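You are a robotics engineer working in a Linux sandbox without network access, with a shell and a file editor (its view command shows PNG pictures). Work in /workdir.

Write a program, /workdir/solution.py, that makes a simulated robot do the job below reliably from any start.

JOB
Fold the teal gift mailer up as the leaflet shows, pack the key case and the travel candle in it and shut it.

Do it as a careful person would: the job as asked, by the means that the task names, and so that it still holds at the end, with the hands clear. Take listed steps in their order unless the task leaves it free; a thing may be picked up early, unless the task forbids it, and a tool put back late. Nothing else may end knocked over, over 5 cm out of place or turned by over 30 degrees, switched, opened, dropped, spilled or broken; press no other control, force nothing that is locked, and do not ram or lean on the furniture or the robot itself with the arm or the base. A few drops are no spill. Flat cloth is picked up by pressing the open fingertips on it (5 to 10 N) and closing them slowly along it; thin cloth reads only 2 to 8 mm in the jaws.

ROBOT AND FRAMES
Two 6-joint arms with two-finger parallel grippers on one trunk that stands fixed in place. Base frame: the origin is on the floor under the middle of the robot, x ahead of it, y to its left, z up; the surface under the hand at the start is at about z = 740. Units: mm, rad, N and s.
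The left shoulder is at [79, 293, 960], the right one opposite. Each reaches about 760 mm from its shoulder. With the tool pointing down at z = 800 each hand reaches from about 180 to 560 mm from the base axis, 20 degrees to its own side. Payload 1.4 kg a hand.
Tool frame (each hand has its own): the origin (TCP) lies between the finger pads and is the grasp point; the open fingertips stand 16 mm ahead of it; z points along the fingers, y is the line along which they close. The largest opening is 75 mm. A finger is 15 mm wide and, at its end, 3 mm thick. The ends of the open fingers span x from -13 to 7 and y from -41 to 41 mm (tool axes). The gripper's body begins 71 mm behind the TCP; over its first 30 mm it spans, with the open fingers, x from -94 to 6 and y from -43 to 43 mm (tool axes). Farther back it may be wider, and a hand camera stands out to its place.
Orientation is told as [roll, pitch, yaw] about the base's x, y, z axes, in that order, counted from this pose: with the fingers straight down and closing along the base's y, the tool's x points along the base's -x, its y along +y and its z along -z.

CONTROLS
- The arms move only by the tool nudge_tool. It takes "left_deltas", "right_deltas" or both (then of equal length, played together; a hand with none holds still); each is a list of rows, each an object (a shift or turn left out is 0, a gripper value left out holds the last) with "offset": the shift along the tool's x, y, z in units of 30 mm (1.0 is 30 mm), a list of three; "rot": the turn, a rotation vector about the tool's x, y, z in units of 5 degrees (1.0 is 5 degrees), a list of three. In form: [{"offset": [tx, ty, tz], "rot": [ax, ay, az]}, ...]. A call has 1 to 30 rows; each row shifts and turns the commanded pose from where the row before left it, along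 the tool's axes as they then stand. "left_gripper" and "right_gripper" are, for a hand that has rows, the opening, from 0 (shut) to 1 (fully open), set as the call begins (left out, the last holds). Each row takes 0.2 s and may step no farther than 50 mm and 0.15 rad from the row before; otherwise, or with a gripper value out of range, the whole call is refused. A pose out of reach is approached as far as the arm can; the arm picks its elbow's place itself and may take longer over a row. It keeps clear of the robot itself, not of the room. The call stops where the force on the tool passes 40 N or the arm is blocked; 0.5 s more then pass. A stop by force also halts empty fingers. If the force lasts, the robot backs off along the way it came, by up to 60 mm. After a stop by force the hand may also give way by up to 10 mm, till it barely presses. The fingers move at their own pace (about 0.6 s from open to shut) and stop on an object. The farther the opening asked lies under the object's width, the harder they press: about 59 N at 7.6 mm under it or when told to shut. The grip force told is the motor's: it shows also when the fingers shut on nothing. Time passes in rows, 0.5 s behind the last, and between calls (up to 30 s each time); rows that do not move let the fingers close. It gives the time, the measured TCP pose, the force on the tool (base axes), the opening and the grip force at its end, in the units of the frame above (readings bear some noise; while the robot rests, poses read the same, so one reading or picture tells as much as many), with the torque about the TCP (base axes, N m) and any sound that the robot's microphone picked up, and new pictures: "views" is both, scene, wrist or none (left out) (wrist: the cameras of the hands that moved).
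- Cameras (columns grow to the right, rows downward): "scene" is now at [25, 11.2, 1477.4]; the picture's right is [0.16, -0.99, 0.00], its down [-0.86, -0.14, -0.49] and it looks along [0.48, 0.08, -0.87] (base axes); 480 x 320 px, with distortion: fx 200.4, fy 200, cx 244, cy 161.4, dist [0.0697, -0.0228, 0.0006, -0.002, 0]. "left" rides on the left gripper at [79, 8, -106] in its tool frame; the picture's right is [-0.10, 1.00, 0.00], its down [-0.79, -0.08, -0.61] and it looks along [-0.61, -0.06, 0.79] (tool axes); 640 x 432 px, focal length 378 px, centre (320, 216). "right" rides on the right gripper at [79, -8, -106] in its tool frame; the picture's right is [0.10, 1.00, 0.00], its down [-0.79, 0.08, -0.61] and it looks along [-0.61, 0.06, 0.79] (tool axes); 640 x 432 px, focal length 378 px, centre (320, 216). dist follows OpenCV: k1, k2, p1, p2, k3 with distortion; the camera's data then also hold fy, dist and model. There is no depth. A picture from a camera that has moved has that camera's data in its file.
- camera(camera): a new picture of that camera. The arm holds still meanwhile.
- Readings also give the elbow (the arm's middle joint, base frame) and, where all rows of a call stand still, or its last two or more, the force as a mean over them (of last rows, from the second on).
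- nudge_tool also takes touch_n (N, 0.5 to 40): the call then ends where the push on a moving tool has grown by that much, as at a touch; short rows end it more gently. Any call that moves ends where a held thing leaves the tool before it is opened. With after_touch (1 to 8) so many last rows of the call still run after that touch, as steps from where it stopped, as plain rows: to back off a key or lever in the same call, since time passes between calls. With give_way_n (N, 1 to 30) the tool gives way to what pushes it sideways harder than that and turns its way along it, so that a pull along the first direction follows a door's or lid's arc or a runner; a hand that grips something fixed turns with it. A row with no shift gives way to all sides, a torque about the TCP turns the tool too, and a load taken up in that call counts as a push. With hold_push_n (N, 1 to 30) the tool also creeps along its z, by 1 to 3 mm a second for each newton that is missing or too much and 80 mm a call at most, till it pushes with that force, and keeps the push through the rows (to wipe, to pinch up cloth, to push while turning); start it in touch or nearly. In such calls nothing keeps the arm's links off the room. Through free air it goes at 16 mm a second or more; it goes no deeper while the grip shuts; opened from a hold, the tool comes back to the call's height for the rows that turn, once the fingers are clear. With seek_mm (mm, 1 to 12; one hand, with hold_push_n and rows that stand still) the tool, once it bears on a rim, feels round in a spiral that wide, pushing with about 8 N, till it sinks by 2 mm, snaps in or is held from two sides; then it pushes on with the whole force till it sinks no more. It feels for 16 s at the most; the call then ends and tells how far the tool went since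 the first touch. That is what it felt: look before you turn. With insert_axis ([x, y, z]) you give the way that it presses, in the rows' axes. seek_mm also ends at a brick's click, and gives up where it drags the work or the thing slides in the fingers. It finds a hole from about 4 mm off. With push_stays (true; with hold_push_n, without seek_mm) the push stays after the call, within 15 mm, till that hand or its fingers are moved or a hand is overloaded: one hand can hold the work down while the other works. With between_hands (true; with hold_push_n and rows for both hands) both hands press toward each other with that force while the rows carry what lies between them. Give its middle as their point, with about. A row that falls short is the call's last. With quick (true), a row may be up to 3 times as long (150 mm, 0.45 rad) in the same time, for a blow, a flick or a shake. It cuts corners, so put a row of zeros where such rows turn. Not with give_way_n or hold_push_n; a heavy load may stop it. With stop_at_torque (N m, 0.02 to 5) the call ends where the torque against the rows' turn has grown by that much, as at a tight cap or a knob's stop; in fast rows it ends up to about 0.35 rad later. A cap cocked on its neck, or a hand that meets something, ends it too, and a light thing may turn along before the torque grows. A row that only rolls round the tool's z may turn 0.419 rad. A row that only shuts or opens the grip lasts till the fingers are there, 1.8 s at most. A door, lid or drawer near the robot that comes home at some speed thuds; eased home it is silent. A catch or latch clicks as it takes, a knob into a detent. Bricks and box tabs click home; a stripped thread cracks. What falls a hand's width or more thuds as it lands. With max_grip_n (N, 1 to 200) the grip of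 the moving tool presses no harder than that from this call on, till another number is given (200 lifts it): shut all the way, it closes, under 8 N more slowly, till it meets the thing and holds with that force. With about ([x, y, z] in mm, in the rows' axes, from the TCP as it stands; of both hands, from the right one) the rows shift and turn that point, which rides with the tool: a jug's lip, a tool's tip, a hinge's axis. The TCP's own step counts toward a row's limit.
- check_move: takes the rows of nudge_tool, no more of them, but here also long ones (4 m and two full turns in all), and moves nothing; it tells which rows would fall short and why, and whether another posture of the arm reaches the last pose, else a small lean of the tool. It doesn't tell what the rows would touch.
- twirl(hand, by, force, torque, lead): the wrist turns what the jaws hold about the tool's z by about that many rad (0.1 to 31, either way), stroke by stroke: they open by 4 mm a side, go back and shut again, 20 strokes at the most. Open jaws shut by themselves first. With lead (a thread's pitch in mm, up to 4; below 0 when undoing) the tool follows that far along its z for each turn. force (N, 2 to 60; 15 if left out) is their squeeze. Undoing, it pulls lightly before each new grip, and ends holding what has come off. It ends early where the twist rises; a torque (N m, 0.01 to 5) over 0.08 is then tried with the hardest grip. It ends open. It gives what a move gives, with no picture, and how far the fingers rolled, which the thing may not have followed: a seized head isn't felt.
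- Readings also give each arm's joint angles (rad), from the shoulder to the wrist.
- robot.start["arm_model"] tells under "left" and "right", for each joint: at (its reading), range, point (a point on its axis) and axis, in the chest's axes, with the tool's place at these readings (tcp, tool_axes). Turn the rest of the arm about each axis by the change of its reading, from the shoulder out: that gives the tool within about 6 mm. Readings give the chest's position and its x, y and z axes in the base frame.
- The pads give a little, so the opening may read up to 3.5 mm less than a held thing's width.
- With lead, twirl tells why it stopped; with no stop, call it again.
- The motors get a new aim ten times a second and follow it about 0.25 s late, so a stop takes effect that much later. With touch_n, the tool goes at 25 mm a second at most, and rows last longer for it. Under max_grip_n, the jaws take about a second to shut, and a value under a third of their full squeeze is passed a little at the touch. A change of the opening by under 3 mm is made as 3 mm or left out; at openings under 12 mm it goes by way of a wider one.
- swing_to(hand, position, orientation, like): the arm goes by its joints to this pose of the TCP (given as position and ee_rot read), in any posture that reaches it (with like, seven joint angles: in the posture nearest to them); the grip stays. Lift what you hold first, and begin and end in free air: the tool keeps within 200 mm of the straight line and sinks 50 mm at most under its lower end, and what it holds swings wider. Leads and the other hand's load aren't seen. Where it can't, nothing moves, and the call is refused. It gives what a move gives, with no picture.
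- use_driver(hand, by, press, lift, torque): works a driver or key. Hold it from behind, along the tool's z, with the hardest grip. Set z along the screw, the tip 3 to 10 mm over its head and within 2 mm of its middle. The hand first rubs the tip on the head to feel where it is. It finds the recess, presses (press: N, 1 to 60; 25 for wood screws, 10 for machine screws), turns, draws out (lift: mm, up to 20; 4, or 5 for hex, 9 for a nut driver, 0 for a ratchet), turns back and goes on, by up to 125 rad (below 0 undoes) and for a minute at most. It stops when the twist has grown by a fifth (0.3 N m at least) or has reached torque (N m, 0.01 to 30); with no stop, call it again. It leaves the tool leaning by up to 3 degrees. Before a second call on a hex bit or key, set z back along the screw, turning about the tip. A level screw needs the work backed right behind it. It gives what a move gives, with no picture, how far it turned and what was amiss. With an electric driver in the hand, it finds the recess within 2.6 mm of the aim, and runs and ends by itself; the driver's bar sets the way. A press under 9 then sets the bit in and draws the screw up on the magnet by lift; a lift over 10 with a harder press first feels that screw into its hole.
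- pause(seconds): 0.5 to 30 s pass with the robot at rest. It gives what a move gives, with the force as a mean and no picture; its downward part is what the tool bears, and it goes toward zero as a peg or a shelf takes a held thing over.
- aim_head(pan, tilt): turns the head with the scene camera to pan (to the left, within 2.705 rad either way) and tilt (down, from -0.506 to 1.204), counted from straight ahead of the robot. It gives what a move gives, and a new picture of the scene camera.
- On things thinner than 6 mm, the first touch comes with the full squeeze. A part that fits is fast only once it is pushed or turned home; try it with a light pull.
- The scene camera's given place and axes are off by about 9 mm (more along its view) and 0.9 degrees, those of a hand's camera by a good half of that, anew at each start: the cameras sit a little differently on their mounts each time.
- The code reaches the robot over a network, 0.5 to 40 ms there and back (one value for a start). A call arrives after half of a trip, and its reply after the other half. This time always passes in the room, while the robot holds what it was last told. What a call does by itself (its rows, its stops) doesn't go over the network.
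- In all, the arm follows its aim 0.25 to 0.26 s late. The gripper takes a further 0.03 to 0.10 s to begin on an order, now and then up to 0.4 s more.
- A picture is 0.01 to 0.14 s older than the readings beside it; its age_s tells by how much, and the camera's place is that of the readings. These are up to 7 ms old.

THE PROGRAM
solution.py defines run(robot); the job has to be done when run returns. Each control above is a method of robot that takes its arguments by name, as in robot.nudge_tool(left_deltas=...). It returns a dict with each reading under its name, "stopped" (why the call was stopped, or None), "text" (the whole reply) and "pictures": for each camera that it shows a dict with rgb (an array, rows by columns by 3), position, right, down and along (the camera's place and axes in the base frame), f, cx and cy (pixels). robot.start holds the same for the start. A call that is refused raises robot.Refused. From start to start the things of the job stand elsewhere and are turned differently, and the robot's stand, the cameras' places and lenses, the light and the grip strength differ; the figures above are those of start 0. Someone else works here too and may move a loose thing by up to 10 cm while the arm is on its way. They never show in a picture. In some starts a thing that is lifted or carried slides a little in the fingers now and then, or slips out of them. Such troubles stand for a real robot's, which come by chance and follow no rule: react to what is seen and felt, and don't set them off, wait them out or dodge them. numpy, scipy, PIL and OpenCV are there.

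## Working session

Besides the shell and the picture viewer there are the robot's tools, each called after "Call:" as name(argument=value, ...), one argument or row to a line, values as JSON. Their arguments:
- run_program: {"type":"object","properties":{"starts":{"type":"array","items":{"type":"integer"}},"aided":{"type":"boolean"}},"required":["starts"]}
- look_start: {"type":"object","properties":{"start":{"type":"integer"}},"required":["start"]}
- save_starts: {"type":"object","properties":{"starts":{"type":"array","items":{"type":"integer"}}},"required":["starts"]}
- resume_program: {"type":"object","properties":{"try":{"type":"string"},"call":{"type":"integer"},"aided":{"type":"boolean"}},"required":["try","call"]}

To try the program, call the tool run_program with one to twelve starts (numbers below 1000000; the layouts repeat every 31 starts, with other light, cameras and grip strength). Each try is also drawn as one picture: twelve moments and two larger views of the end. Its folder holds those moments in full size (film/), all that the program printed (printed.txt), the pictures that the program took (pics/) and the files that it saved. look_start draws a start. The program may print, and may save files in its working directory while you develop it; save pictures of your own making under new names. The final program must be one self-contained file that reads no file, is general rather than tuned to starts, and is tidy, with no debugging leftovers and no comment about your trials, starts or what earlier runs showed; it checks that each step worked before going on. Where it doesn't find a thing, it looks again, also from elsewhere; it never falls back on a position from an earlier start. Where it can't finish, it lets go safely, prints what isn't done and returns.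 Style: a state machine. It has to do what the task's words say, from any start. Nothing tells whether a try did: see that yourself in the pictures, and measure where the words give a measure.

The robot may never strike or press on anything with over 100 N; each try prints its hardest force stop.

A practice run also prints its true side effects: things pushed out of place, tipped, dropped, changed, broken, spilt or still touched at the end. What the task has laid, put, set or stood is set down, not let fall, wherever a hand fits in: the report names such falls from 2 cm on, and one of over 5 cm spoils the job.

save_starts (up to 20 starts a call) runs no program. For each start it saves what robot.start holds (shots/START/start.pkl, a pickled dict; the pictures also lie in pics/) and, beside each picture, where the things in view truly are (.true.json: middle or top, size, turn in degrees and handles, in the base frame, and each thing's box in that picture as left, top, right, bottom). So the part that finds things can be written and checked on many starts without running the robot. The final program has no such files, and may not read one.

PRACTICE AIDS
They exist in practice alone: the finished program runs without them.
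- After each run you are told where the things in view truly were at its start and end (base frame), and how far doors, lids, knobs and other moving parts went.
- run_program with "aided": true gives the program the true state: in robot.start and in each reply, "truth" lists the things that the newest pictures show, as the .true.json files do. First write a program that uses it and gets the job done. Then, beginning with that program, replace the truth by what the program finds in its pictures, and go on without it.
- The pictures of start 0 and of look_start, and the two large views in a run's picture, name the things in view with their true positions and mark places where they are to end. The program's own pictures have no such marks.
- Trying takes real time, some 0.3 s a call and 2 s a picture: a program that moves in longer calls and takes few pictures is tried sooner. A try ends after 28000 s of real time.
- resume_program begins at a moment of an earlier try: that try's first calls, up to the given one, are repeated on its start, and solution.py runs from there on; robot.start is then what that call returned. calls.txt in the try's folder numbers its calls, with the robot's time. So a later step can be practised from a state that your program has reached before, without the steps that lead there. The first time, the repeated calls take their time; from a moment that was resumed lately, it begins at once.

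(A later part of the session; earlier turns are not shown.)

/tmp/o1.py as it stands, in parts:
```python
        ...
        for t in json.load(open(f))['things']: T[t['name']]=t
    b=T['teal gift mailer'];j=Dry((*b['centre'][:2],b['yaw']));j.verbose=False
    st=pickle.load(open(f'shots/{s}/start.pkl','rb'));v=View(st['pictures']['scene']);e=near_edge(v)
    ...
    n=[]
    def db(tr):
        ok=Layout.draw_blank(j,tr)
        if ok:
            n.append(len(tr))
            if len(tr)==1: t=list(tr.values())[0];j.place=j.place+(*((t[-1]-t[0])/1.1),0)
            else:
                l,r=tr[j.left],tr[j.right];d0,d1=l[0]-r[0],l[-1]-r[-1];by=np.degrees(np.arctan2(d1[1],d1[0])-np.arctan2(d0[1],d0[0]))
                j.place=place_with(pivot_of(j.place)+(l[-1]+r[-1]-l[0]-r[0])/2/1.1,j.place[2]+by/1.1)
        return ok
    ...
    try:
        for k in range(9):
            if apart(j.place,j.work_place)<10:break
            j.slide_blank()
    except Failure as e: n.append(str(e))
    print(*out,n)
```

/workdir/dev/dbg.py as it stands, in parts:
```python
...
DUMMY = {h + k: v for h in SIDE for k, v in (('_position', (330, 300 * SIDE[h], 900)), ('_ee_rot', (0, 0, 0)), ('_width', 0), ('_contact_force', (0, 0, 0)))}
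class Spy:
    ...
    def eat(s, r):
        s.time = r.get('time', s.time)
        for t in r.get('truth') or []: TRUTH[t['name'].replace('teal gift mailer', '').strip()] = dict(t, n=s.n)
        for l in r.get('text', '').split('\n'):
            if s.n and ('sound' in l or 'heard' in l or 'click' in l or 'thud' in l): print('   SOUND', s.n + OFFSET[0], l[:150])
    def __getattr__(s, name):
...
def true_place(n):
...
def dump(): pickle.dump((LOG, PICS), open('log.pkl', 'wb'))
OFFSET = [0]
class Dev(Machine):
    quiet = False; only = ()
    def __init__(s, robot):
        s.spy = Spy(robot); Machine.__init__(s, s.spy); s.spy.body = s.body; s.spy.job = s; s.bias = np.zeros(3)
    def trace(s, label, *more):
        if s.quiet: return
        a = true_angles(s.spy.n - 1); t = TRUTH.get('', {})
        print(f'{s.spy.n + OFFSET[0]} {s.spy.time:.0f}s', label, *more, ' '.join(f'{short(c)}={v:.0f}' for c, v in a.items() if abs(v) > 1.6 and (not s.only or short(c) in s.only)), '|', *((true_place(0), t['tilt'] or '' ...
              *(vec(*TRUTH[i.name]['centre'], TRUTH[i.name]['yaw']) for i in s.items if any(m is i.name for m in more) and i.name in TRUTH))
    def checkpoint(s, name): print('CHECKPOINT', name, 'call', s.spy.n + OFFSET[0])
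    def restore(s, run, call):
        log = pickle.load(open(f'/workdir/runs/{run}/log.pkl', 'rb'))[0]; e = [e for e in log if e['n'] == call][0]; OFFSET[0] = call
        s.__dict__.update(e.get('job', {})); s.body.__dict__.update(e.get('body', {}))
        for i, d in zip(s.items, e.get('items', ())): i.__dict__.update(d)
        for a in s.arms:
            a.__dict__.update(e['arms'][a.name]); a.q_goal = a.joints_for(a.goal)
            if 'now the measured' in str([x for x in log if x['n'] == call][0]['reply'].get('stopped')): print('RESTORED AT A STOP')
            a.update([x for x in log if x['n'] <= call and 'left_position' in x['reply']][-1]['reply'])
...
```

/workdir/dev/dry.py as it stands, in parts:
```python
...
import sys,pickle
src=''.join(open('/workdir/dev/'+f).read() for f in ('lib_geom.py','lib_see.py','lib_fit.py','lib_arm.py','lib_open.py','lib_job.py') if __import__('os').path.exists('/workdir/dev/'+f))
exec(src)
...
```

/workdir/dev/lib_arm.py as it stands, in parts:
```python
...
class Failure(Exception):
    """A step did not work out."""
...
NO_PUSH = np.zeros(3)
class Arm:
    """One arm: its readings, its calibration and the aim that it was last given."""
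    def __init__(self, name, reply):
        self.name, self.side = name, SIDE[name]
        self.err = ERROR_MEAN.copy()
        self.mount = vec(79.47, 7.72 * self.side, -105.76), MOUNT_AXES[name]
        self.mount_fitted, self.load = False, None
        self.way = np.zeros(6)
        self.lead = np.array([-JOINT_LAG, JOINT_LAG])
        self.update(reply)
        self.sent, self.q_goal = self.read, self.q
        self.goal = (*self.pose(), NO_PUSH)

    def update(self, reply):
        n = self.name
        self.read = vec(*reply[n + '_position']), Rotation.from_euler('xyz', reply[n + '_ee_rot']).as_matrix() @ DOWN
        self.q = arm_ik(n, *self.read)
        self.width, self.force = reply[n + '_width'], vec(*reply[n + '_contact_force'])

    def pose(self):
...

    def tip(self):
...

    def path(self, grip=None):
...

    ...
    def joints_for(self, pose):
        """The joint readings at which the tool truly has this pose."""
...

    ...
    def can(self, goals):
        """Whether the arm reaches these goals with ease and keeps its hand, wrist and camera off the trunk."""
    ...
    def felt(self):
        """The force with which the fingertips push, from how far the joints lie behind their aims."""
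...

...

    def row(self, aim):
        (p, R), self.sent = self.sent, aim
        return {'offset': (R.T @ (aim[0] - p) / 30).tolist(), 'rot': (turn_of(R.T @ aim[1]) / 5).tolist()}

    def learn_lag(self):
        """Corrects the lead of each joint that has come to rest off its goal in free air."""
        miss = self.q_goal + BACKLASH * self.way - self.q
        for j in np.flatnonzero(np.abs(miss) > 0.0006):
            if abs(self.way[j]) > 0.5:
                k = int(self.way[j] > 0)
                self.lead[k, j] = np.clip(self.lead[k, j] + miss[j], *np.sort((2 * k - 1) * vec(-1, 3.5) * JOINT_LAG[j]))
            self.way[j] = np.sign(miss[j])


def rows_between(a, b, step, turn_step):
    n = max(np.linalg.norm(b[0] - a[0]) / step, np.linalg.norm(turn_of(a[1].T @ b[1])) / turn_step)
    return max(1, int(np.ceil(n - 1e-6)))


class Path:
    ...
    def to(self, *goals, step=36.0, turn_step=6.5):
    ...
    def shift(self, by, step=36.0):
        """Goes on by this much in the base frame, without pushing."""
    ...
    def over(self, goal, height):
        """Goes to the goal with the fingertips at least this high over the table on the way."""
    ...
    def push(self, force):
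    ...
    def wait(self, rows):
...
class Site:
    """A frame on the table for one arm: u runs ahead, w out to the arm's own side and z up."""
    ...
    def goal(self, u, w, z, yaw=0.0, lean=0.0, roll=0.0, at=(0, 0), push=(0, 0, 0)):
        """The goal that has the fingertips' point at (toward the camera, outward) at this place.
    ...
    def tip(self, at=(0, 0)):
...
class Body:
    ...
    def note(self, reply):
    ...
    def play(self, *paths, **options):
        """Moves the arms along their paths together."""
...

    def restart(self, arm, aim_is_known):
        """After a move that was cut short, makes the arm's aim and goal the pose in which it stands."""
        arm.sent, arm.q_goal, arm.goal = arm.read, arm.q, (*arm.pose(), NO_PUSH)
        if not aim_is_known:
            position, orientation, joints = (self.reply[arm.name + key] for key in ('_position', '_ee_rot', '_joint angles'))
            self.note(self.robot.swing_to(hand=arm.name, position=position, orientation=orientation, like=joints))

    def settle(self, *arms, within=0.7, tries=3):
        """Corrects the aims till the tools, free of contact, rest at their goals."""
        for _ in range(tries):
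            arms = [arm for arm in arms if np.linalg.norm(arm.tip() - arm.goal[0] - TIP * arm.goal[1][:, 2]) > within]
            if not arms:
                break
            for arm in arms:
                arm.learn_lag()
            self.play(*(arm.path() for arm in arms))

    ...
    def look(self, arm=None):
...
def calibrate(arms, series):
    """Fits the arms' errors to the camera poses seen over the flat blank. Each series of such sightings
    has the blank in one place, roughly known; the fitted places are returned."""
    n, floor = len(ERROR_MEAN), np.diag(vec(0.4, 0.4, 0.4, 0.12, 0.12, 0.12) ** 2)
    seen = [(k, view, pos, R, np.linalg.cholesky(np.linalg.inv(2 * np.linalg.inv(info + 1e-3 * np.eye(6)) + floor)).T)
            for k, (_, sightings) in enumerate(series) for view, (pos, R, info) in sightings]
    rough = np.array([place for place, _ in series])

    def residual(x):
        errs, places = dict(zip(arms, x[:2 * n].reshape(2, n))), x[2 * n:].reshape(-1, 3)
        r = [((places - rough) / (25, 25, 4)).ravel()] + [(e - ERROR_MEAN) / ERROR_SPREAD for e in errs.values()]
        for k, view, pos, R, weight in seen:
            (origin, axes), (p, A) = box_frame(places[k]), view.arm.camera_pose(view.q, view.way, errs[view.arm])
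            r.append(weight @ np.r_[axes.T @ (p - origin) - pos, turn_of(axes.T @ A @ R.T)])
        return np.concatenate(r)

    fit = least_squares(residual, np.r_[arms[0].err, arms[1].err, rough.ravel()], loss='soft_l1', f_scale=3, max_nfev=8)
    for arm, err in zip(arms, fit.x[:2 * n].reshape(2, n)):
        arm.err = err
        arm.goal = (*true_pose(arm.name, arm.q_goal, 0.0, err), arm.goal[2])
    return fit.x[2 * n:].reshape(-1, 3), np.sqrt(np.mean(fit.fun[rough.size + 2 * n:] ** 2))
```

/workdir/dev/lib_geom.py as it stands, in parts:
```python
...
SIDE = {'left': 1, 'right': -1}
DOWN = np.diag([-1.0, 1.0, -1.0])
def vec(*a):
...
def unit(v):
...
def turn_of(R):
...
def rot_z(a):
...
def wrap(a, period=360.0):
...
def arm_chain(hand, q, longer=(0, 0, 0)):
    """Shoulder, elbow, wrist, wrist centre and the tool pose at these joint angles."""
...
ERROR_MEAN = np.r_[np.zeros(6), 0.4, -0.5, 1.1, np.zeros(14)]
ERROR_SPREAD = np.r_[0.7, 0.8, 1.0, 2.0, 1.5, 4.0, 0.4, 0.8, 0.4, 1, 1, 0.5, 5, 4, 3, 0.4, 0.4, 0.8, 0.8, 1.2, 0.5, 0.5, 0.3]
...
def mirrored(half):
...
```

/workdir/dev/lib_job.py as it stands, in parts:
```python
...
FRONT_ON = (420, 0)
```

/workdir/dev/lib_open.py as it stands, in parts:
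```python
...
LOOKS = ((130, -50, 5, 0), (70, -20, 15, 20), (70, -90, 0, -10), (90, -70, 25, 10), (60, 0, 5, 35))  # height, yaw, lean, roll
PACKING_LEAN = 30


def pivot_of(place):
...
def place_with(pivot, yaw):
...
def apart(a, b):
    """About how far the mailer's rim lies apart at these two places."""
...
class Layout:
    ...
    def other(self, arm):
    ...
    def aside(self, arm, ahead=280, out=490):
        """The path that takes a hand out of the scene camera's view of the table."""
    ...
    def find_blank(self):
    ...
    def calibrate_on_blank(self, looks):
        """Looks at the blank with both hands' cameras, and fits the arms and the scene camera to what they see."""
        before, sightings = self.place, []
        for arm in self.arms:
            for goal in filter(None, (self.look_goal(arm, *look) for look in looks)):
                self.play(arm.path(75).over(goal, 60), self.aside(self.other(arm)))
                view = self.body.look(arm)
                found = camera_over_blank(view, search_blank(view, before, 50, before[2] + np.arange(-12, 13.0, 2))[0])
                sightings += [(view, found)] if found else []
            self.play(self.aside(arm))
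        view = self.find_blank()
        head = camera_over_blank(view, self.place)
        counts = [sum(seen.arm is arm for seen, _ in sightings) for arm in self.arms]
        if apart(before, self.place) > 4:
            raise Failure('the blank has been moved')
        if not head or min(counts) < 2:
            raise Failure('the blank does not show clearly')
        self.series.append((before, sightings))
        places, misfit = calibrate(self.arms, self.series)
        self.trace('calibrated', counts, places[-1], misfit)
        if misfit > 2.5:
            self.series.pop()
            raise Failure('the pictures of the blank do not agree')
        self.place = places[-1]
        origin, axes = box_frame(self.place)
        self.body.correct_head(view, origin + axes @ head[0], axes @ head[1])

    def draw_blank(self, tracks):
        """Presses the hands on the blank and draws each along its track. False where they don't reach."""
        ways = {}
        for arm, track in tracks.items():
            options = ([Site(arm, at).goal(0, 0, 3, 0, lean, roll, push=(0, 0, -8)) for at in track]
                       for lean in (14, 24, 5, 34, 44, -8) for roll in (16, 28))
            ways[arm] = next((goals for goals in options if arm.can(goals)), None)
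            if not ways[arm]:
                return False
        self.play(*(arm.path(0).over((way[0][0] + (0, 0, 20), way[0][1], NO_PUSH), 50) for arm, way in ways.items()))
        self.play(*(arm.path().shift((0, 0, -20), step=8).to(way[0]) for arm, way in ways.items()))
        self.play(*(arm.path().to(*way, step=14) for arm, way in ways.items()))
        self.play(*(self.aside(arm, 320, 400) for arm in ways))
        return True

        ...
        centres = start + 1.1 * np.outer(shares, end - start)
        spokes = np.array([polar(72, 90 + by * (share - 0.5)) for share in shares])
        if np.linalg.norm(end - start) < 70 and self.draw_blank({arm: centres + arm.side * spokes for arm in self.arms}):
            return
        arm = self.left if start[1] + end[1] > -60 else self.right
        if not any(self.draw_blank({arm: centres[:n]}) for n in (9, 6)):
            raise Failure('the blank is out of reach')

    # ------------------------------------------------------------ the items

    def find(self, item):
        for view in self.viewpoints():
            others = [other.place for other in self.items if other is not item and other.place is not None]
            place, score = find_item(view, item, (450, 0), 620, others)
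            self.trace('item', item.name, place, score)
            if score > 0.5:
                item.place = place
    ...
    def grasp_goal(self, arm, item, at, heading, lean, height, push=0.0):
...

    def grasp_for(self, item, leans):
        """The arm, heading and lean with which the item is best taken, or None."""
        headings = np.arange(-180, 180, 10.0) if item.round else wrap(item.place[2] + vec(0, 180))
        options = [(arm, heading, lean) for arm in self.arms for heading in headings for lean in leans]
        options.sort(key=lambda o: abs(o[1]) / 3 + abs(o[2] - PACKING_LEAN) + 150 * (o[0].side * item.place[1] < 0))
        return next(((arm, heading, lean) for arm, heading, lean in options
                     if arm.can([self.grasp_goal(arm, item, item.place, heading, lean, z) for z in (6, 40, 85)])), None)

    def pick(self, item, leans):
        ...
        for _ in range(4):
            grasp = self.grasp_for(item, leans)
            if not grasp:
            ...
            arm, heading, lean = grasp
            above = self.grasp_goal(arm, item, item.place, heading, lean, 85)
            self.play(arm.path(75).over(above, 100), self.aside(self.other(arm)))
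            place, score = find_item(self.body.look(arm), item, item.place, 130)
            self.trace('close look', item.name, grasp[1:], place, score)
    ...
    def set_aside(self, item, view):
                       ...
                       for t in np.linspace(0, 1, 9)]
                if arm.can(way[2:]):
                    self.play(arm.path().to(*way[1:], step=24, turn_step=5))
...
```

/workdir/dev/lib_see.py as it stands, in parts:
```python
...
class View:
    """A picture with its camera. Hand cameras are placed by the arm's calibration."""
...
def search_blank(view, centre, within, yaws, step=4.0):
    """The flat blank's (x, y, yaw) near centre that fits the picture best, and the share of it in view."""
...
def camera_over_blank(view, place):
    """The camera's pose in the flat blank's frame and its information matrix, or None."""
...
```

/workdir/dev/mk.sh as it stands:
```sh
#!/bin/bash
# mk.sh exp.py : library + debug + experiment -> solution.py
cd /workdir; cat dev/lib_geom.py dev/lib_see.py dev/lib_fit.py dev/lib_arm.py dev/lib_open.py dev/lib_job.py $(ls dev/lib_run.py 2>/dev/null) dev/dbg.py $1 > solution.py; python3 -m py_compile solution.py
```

View /workdir/v/a.png

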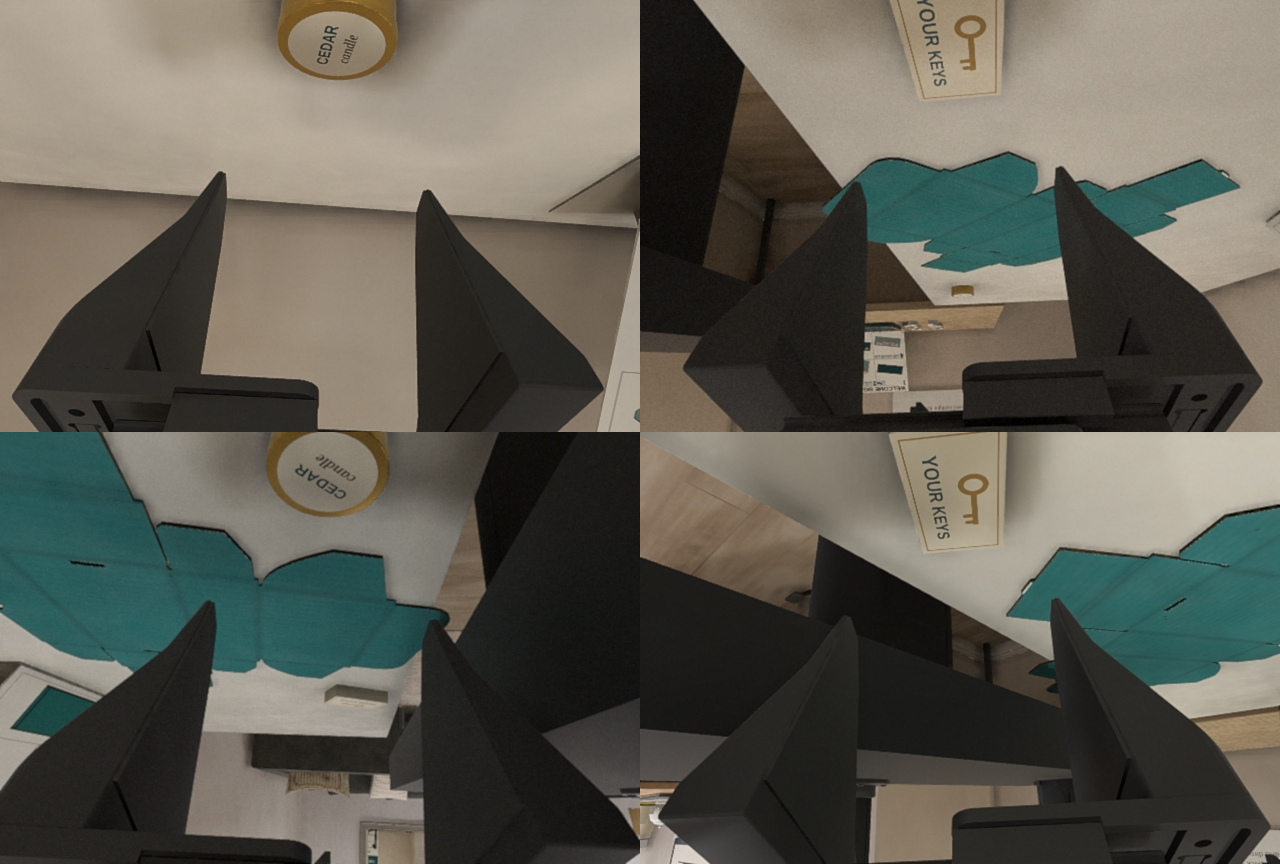

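```bash
cd /workdir; grep -l check_move runs/*/calls.txt | tail -3; python3 - <<'E'
import pickle,glob
for f in sorted(glob.glob('runs/*/calls.txt')):
    if 'check_move' in open(f).read():
        try: log,_=pickle.load(open(f.replace('calls.txt','log.pkl'),'rb'))
        except Exception as e: print(f,'nolog');continue
        seen=set()
        for e in log:
            if isinstance(e,dict) and e.get('name')=='check_move':
                t=e['reply']['text'];k=t[:25]
                if k not in seen and len(seen)<3: seen.add(k);print(f,{k:v for k,v in e['reply'].items() if k!='truth'})
E
cat > /tmp/c1.py <<'E'
import pickle,glob,time,sys
exec(''.join(open('/workdir/dev/'+f).read() for f in('lib_geom.py','lib_see.py','lib_fit.py','lib_arm.py','lib_open.py')))
exec(open('/workdir/dev/dbg.py').read().split('class Dev')[0])
for run in sys.argv[1:]:
    log,pics=pickle.load(open(glob.glob(f'/workdir/runs/{run}/log.pkl')[0],'rb'))
    arms={h:Arm(h,DUMMY) for h in SIDE};S=[]
    for p in pics:
        e=log[p['log']]
        if p['cam']=='scene' or not 8<=e['n']<=21: continue
        a=arms[p['cam']];d=e['arms'][a.name];a.q,a.way,a.mount,a.width=d['q'],d['way'],d['mount'],d['width'];before=e['job']['place']
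        v=View(p,a);f=camera_over_blank(v,search_blank(v,before,50,before[2]+np.arange(-12,13.,2))[0])
        if f:S.append((v,f))
    TRUTH.clear()
    for t in log[6]['reply']['truth']: TRUTH[t['name'].replace('teal gift mailer', '').strip()] = dict(t, n=1)
    t0=time.time();pl,r=calibrate(list(arms.values()),[(before,S)]);print(run,len(S),before,pl,true_place(0),round(r,2),round(time.time()-t0,1))
    for a in arms.values():print('   ',(a.err-ERROR_MEAN)/ERROR_SPREAD)
E
python3 - <<'E'
s=open('/workdir/dev/lib_arm.py').read()
s=s.replace("/ (25, 25, 4)).ravel()]","/ (7, 7, 0.6)).ravel()]")
s=s.replace("""    fit = least_squares(residual, np.r_[arms[0].err, arms[1].err, rough.ravel()], loss='soft_l1', f_scale=3, max_nfev=8)
""","""    fit = least_squares(residual, np.r_[arms[0].err, arms[1].err, rough.ravel()], method='lm', max_nfev=300)
    fit = least_squares(residual, fit.x, x_scale='jac', loss='soft_l1', f_scale=3, max_nfev=6)
""")
open('/workdir/dev/lib_arm.py','w').write(s)
E
python3 /tmp/c1.py 067_start1 067_start8 067_start19 067_start23
```

```text
runs/020_start3/calls.txt
runs/040_start29/calls.txt
runs/041_start29/calls.txt
runs/019_start3/calls.txt {'stopped': None, 'text': 'right hand would fall short: row 1, 2 (row 1: the arm would meet the other arm; short by 194.0 mm and 0.89 rad; another posture of the arm reaches the last pose)', 'right hand would fall short': 'row 1, 2 (row 1: the arm would meet the other arm; short by 194.0 mm and 0.89 rad; another posture of the arm reaches the last pose)'}
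runs/019_start3/calls.txt {'stopped': None, 'text': 'every row is in reach', 'every row is in reach': ''}
runs/020_start3/calls.txt nolog
067_start1 6 [422.9 -75.5  75.4] [[417.8 -82.4  76.1]] [413.8 -82.2  75.8] 0.54 0.6
    [-0.4  0.1 -0.4  0.5  1.2  2.1  0.3  0.1 -0.5 -0.2  0.2  0.1  0.5  0.3 -0.1  0.4 -0.4 -0.3 -0.2 -0.   0.8 -0.  -0.1]
    [-0.5 -0.2 -0.1 -0.4  0.1 -0.   0.   0.3 -0.4 -0.4 -0.1  0.1 -0.   0.2 -0.1 -0.7 -0.1 -0.4  1.   0.2 -0.6  0.6 -0.3]
067_start8 6 [ 352.9 -123.7  126.4] [[ 344.5 -121.   126.1]] [ 348.1 -123.1  125.8] 0.54 0.5
    [-0.3 -0.1  0.   0.3  0.8 -0.4  0.1  0.4 -0.4 -0.4 -0.  -0.  -0.5 -0.9  0.1  0.8 -1.   0.1 -0.5  0.1 -0.1 -0.3  0.2]
    [-0.9 -0.4 -0.   1.2 -1.5 -0.1 -0.2  0.3  0.1  0.1 -0.1  0.2  1.4  0.6 -0.7 -1.  -0.4 -0.4  0.3  0.4  0.  -0.4 -0.1]
067_start19 6 [ 397.9  -68.8 -106.4] [[ 396.7  -71.1 -107. ]] [ 397.   -66.9 -107.1] 0.63 0.6
    [ 0.3 -0.3 -0.4 -1.5 -0.7  0.5 -0.2  0.1 -0.7 -0.6 -0.1  0.2 -2.4  0.4 -0.9  1.5 -1.2 -0.7 -0.6 -0.2  0.8 -0.1  0.1]
    [-1.3  0.2  0.   1.9 -0.8 -0.2 -0.4  0.  -0.3 -0.4  0.5  0.1  2.7 -0.2 -0.5 -0.6 -0.   0.2  0.6  0.1 -0.2 -0.3 -0.2]
067_start23 6 [511.1 -50.1  48.2] [[504.5 -46.6  48.9]] [513. -48.  49.] 0.87 0.6
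    [ 0.5  0.   0.   2.   1.3 -0.5 -1.   0.1  0.2 -0.7 -0.   0.3  1.4 -0.8 -1.1  1.  -0.6 -0.5 -0.6  0.3  1.3 -0.1  0.2]
    [ 0.3 -0.   0.2  0.3  0.  -0.3 -0.3 -0.1 -0.2 -0.4  0.3 -0.  -0.6  0.5 -0.  -1.4 -0.7 -0.6  0.9 -0.4 -0.3 -0.1 -0.3]
```

```bash
cd /workdir; python3 - <<'E'
s=open('/workdir/dev/dbg.py').read()
s=s.replace("OFFSET = [0]\n","OFFSET = [0]\nimport builtins\nFILE = []\ndef note(*a):\n    FILE.append(' '.join(f'{x:.2f}' if isinstance(x, float) else str(x) for x in a)); open('trace.txt', 'w').write('\\n'.join(FILE) + '\\n')\n")
s=s.replace("        print(f'{s.spy.n + OFFSET[0]} {s.spy.time:.0f}s', label","        note(f'{s.spy.n + OFFSET[0]} {s.spy.time:.0f}s', label")
s=s.replace("print('   SOUND'","note('   SOUND'")
open('/workdir/dev/dbg.py','w').write(s)
E
cat > dev/x.py <<'E'
def experiment(j):
    j.restore('067_start23', 80); arm = j.right; j.body.look()
    k = 0
    for grip, lean, roll, force, step in ((0,14,16,8,14),(0,14,16,8,5),(0,0,0,8,14),(0,14,0,8,14),(0,35,0,8,14),(30,14,0,8,14),(0,14,16,20,14),(0,14,16,4,14),(0,14,5,8,14),(0,14,35,8,14),(0,-10,0,8,14),(30,0,0,8,14)):
        p = true_place(0); d = (-1) ** k * -80; k += 1
        g = lambda y, z=3, f=0: Site(arm, p[:2] + (0, y)).goal(0, 0, z, 0, lean, roll, push=(0, 0, -f))
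        j.play(arm.path(grip).over(g(0, 20), 20).to(g(0), step=8).to(g(0, 3, force)).wait(1))
        t0 = arm.tip(); f0 = arm.felt()
        j.play(arm.path().to(g(d, 3, force), step=step)); t1 = arm.tip(); f1 = arm.felt()
        j.play(arm.path().push(NO_PUSH).shift((0, 0, 20))); j.body.look(); q = true_place(0)
        print(grip, lean, roll, force, step, 'tip', t1 - t0, 'z', round(t0[2] - 740, 1), 'blank', q - p, 'ratio', round((q - p)[1] / (t1 - t0)[1], 2), f0, f1)
E
dev/mk.sh dev/x.py
```

```text
(no output)
```

Call:
resume_program(
  try="runs/067_start23",
  call=80,
  aided=true,
)

```text
start 23: the program ran to its end; ended at 126 s after 9 calls; force stops 0; side effects: none; picture: runs/068_start23/film.png
truly, at the start (base frame, mm): teal gift mailer middle [513.0, -48.0, 741.0], turned 49.0 degrees; key case middle [422.0, 293.0, 748.0], turned -88.0 degrees; teal gift mailer inside top [510.0, -46.0, 743.0], turned 49.0 degrees; travel candle middle [692.0, -271.0, 749.0], turned 175.0 degrees; teal gift mailer tuck flap middle [335.0, 107.0, 741.0], turned to -0.0 degrees (shut 90.0, open 0.0); teal gift mailer lid middle [392.0, 57.0, 741.0], turned to -0.0 degrees (shut 90.0, open 0.0); teal gift mailer left lid wing middle [327.0, -17.0, 741.0], turned to 0.0 degrees (shut 90.0, open 0.0); teal gift mailer right lid wing middle [457.0, 131.0, 741.0], turned to 0.0 degrees (shut 90.0, open 0.0); teal gift mailer back wall middle [452.0, 5.0, 741.0], turned to -0.0 degrees (shut 90.0, open 0.0); teal gift mailer left back ear middle [382.0, -77.0, 741.0], turned to 0.0 degrees (shut 90.0, open 0.0); teal gift mailer right back ear middle [524.0, 85.0, 741.0], turned to 0.0 degrees (shut 90.0, open 0.0); teal gift mailer left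 outer wall middle [435.0, -137.0, 741.0], turned to -0.0 degrees (shut 90.0, open 0.0); teal gift mailer right outer wall middle [591.0, 40.0, 741.0], turned to -0.0 degrees (shut 90.0, open 0.0); teal gift mailer left wall top middle [413.0, -162.0, 741.0], turned to -0.0 degrees (shut 90.0, open 0.0); teal gift mailer right wall top middle [612.0, 65.0, 741.0], turned to -0.0 degrees (shut 90.0, open 0.0); teal gift mailer left inner wall middle [392.0, -186.0, 741.0], turned to -0.0 degrees (shut 90.0, open 0.0)
truly, at the end (base frame, mm): teal gift mailer middle [516.0, -59.0, 742.0], turned 48.0 degrees; key case middle [422.0, 293.0, 748.0], turned -88.0 degrees; teal gift mailer inside top [513.0, -56.0, 743.0], turned 48.0 degrees; teal gift mailer back wall middle [455.0, -5.0, 742.0], turned to -0.0 degrees (shut 90.0, open 0.0); teal gift mailer right back ear middle [528.0, 74.0, 742.0], turned to 0.0 degrees (shut 90.0, open 0.0); teal gift mailer right outer wall middle [594.0, 29.0, 742.0], turned to 0.0 degrees (shut 90.0, open 0.0); teal gift mailer front wall middle [576.0, -112.0, 742.0], turned to 0.0 degrees (shut 90.0, open 0.0); teal gift mailer lid middle [396.0, 48.0, 742.0], turned to -0.0 degrees (shut 90.0, open 0.0); teal gift mailer left back ear middle [385.0, -86.0, 742.0], turned to 0.0 degrees (shut 90.0, open 0.0); teal gift mailer right wall top middle [616.0, 54.0, 742.0], turned to 0.0 degrees (shut 90.0, open 0.0); teal gift mailer left outer wall middle [437.0, -147.0, 742.0], turned to 0.0 degrees (shut 90.0, open 0.0); teal gift mailer right front ear middle [647.0, -32.0, 742.0], turned to 0.0 degrees (shut 90.0, open 0.0); teal gift mailer right lid wing middle [462.0, 122.0, 742.0], turned to 0.0 degrees (shut 90.0, open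 0.0); teal gift mailer left front ear middle [504.0, -192.0, 742.0], turned to 0.0 degrees (shut 90.0, open 0.0); teal gift mailer right inner wall middle [638.0, 78.0, 742.0], turned to -0.0 degrees (shut 90.0, open 0.0); teal gift mailer left wall top middle [415.0, -171.0, 742.0], turned to -0.0 degrees (shut 90.0, open 0.0)
truly, parts that move: teal gift mailer tuck flap turns from 90 (shut) to 0 (open) degrees: -0 at the start, -0 to -0 on the way, -0 at the end; teal gift mailer lid turns from 90 (shut) to 0 (open) degrees: -0 at the start, -0 to -0 on the way, -0 at the end; teal gift mailer left lid wing turns from 90 (shut) to 0 (open) degrees: 0 at the start, 0 to 0 on the way, 0 at the end; teal gift mailer right lid wing turns from 90 (shut) to 0 (open) degrees: 0 at the start, 0 to 0 on the way, 0 at the end; teal gift mailer back wall turns from 90 (shut) to 0 (open) degrees: -0 at the start, -0 to -0 on the way, -0 at the end; teal gift mailer left back ear turns from 90 (shut) to 0 (open) degrees: 0 at the start, 0 to 0 on the way, 0 at the end; teal gift mailer right back ear turns from 90 (shut) to 0 (open) degrees: 0 at the start, 0 to 0 on the way, 0 at the end; teal gift mailer left outer wall turns from 90 (shut) to 0 (open) degrees: -0 at the start, -0 to -0 on the way, 0 at the end
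0 14 16 8 14 tip [ -1.2 -63.1   0.9] z 3.1 blank [ -0.6 -53.6  -2.2] ratio 0.85 [ 0.1  0.9 -9.9] [-0.1 -3.6 -4.9]
0 14 16 8 5 tip [ 3.  50.8 -0.5] z 3.6 blank [ 3.4 42.8  1.4] ratio 0.84 [ 0.3  0.8 -9.8] [  0.5   5.1 -12.5]
FAIL the right hand does not reach [516. -59. 758.]
```

```bash
cd /workdir; python3 - <<'E'
s=open('/workdir/dev/lib_open.py').read()
a=s.index("    def draw_blank(self");b=s.index("    # ------------------------------------------------------------ the items")
s=s[:a]+'''    def drawing(self, arm, track):
        """The goals with which a hand presses on the blank and draws it along the track; None if out of reach."""
        pushes = np.c_[2.6 * unit(np.gradient(track, axis=0)) * (1, arm.side), np.full(len(track), -6)]
        options = ([Site(arm, at).goal(0, 0, 3, 0, lean, roll, push=push) for at, push in zip(track, pushes)]
                   for lean in (14, 26, 3, 40, -10) for roll in (12, 28))
        return next((goals for goals in options if arm.can(goals[::4])), None)

    def strokes(self):
        """Ways to draw the blank toward the work place, the best first. It takes two hands far apart to turn it."""
        miss, start = wrap(self.work_place[2] - self.place[2]), pivot_of(self.place)
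        shift = pivot_of(self.work_place) - (abs(miss) > 60) * vec(25, 10) - start

        def tracks(by):
            places = [place_with(start + t * shift, self.place[2] + t * by) for t in np.linspace(0, 1.15, 9)]
            return np.stack([PRESS_POINTS @ rot_z(place[2])[:2, :2].T + place[:2] for place in places], 1)

        for limit in (50, 30):
            own = tracks(np.clip(miss, -limit, limit))
            span = (own[:, None, :, 1] - own[None, :, :, 1]).min(-1)
            for i, k in zip(*np.unravel_index(np.argsort(-span, None)[:25], span.shape)):
                if span[i, k] > 170:
                    yield {self.left: own[i], self.right: own[k]}
        for track in sorted(tracks(0), key=lambda track: np.linalg.norm(track[0] - start)):
            yield {self.left if track[4, 1] > 0 else self.right: track}

    def slide_blank(self):
        for tracks in self.strokes():
            ways = {arm: self.drawing(arm, track) for arm, track in tracks.items()}
            if all(ways.values()):
                self.play(*(arm.path(0).over((way[0][0] + (0, 0, 18), way[0][1], NO_PUSH), 50) for arm, way in ways.items()))
                self.play(*(arm.path().shift((0, 0, -18), step=9).push((0, 0, -6)).to(*way, step=30) for arm, way in ways.items()))
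                self.play(*(self.aside(arm, 320, 400) for arm in ways))
                return
        raise Failure('the blank is out of reach')

'''+s[b:]
s=s.replace("PACKING_LEAN = 30\n","PRESS_POINTS = np.array(mirrored([(0, -72), (105, -73), (178, 0), (120, 0), (105, 75), (92, 168), (35, 228)]) + [(0, 60)], float)\nPACKING_LEAN = 30\n")
# picking
s=s.replace('''        return next(((arm, heading, lean) for arm, heading, lean in options
                     if arm.can([self.grasp_goal(arm, item, item.place, heading, lean, z) for z in (6, 40, 85)])), None)
''','''        for arm, heading, lean in options:
            goals = [self.over_item(arm, item, heading, lean)] + [self.grasp_goal(arm, item, item.place, heading, lean, z) for z in (35, 6)]
            if arm.can(goals) and self.body.allows(arm, goals):
                return arm, heading, lean
        return None
''')
s=s.replace('''    def grasp_for(self''','''    def over_item(self, arm, item, heading, lean):
        return Site(arm, item.place, heading).goal(-12, 0, 85, 0, min(lean, 8))

    def grasp_for(self''')
s=s.replace('''            above = self.grasp_goal(arm, item, item.place, heading, lean, 85)
            self.play(arm.path(75).over(above, 100), self.aside(self.other(arm)))
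''','''            self.play(arm.path(75).over(self.over_item(arm, item, heading, lean), 100), self.aside(self.other(arm)))
''')
s=s.replace("if arm.can(way[2:]):","if arm.can(way[2:]) and self.body.allows(arm, way[1:], 0):")
s=s.replace('''        needed = (np.linalg.norm(grid - pivot_of(self.work_place) + (12, 5), axis=-1) < 255) \\
            | (np.linalg.norm(grid - FRONT_ON, axis=-1) < 245)''','''        needed = (np.linalg.norm(grid - pivot_of(self.work_place) + (12, 5), axis=-1) < 255) \\
            | (np.linalg.norm(grid - FRONT_ON, axis=-1) < 235)''')
open('/workdir/dev/lib_open.py','w').write(s)

s=open('/workdir/dev/lib_arm.py').read()
a=s.index("    def row(self, aim):");b=s.index("    def learn_lag")
s=s[:a]+'''    def row(self, aim):
        last, self.sent = self.sent, aim
        return row_between(last, aim)

'''+s[b:]
s=s.replace('''def rows_between(a, b, step, turn_step):''','''def row_between(a, b):
    return {'offset': (a[1].T @ (b[0] - a[0]) / 30).tolist(), 'rot': (turn_of(a[1].T @ b[1]) / 5).tolist()}


def rows_between(a, b, step, turn_step):''')
s=s.replace('''                for arm in self.arms:
                    self.restart(arm, 'now the measured' in why)
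''','''                for arm in self.arms:
                    arm.restart('now the measured' in why)
''')
a=s.index("    def restart(self, arm");b=s.index("    def settle(self")
s=s[:a]+'''    def renew_aim(self, arm):
        """In free air: gives the arm its aim outright, where a move that fell short has left it in doubt."""
        if not arm.aim_is_known:
            orientation = Rotation.from_matrix(arm.sent[1] @ DOWN).as_euler('xyz')
            self.note(self.robot.swing_to(hand=arm.name, position=arm.sent[0].tolist(), orientation=orientation.tolist(),
                                          like=self.reply[arm.name + '_joint angles']))
            arm.aim_is_known = True

    def allows(self, arm, goals, margin=6):
        """Whether the robot lets the arm go to these goals, even a little nearer to its trunk."""
        aims = [arm.sent] + [arm_chain(arm.name, arm.joints_for((p - (margin, 0, 0), R)))[-1] for p, R, _ in goals]
        rows = [row_between(a, b) for a, b in zip(aims, aims[1:])]
        return 'fall short' not in self.robot.check_move(**{arm.name + '_deltas': rows})['text']

'''+s[b:]
s=s.replace('''        self.update(reply)
        self.sent, self.q_goal = self.read, self.q
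        self.goal = (*self.pose(), NO_PUSH)
''','''        self.update(reply)
        self.restart(True)

    def restart(self, aim_is_known):
        """Takes the pose in which the arm stands for its aim and its goal."""
        self.sent, self.q_goal, self.goal = self.read, self.q, (*self.pose(), NO_PUSH)
        self.aim_is_known = aim_is_known
''')
open('/workdir/dev/lib_arm.py','w').write(s)
s=open('/tmp/o1.py').read()
a=s.index("    def db(tr):");b=s.index("    print(*out,n)")
s=s[:a]+'''    for k in range(9):
        if apart(j.place,j.work_place)<10:break
        for m,tr in enumerate(j.strokes()):
            if all(j.drawing(a,t) for a,t in tr.items()):break
        else: n.append('NONE');break
        if len(tr)==1: t=list(tr.values())[0];j.place=j.place+(*((t[-1]-t[0])/1.15),0);n.append('one')
        else:
            l,r=tr[j.left],tr[j.right];d0,d1=l[0]-r[0],l[-1]-r[-1];by=wrap(np.degrees(np.arctan2(d1[1],d1[0])-np.arctan2(d0[1],d0[0])))
            A=rot_z(by)[:2,:2];pv=(pivot_of(j.place)-l[0])@A.T+l[-1]
            j.place=place_with(pivot_of(j.place)+(pv-pivot_of(j.place))/1.15,j.place[2]+by/1.15);n.append((m,round(np.linalg.norm(d0))))
'''+s[b:]
s=s.replace("j.verbose=False","j.verbose=False;j.body.allows=lambda*a:True").replace("print(*out,n)","print(*out[:2],n,[x for x in out if x is None])")
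open('/tmp/o1.py','w').write(s)
E
time python3 /tmp/o1.py
```

```text
0 [477.  52. 150.] [(0, 309)] []
1 [414. -82.  76.] [(0, 356), (0, 332), (0, 309)] [None]
2 [ 344.   55. -110.] [(0, 312), (0, 309)] []
3 [376. -16. -82.] [(0, 318), (0, 332)] []
4 [ 466. -114. -114.] [(0, 311), (0, 302)] []
5 [488. -92.  20.] [(1, 318), (0, 356), (0, 332), (0, 309)] [None]
6 [ 460.  110. -117.] [(0, 332), (0, 302)] []
7 [544.  -1. 107.] [(1, 311), (0, 309)] []
8 [ 348. -123.  126.] [(18, 257), (0, 309)] []
9 [386. -30.  12.] [(0, 311), (0, 356), (0, 311), (0, 309)] []
10 [403. -59.   1.] [(0, 332), (0, 356), (0, 318), (0, 309)] []
11 [430. -62. -91.] [(0, 318), (0, 332)] []
12 [438. -76. 140.] [(0, 332)] []
13 [ 466.  -43. -128.] [(0, 332)] []
14 [ 461.  108. -147.] [(0, 309)] []
15 [504.  80.   3.] [(1, 311), (0, 356), (0, 312), (0, 309)] []
16 [ 434.   64. -118.] [(0, 332), (0, 302)] []
17 [502.  33.  62.] [(0, 356), (0, 311), (0, 309)] []
18 [ 317.  106. -118.] [(0, 332), (0, 302)] []
19 [ 397.  -67. -107.] [(0, 312), (0, 309)] []
20 [ 420. -180.  -25.] [(0, 318), (2, 293), (0, 332), (0, 309)] []
21 [ 431. -227.   85.] [(1, 293), (0, 332)] []
22 [ 536. -111.  125.] [(0, 332), (0, 309)] [None]
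23 [513. -48.  49.] [(0, 356), (0, 318), (0, 309)] [None]
24 [471.  25.  54.] [(0, 356), (0, 312), (0, 309)] []
25 [ 412.   60. -114.] [(0, 311), (0, 302)] []
26 [ 465.   -1. -113.] [(0, 311), (0, 309)] []
27 [418.  71.  44.] [(1, 292), (0, 318), (0, 332)] []
28 [408. -56. -57.] [(2, 298), (0, 312), (0, 309)] [None]
29 [440.   5.   9.] [(0, 311), (0, 356), (0, 312), (0, 309)] []
30 [298.  89. -82.] [(10, 218), (0, 332)] []
real	0m7.563s
user	0m5.967s
sys	0m0.333s
```

```bash
cd /workdir; python3 - <<'E'
s=open('/workdir/dev/lib_open.py').read()
s=s.replace('''        return Site(arm, item.place, heading).goal(-12, 0, 85, 0, min(lean, 8))
''','''        """A goal from which the hand's camera sees the item: with the hand steep if it reaches that, else drawn back."""
        goals = [Site(arm, item.place, heading).goal(-80 * np.tan(np.radians(a)), 0, 85, 0, a) for a in (min(lean, 8), lean)]
        return goals[0] if arm.can(goals[:1]) else goals[1]
''')
s=s.replace("        for limit in (50, 30):\n","        for limit in (50, 30) if np.linalg.norm(shift) < 70 else (10,):\n")
open('/workdir/dev/lib_open.py','w').write(s)
E
python3 /tmp/o1.py | grep "None\|one\|NONE"
cat > dev/x.py <<'E'
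def experiment(j):
    state = 'survey'
    for _ in range(16):
        note('==', state, j.spy.n)
        try: state = getattr(j, state)()
        except Failure as e:
            note('FAIL', e); print('FAIL', state, str(e)[:100])
            for a in j.arms: a.load = None
            j.play(*(a.path(75).push(NO_PUSH) for a in j.arms)); j.play(*(j.aside(a) for a in j.arms))
            for a in j.arms: j.body.renew_aim(a)
        if state == 'done': break
    j.find_blank(); print(state)
E
dev/mk.sh dev/x.py
```

```text
1 [414. -82.  76.] [(0, 356), (0, 318), (0, 332)] [None]
```

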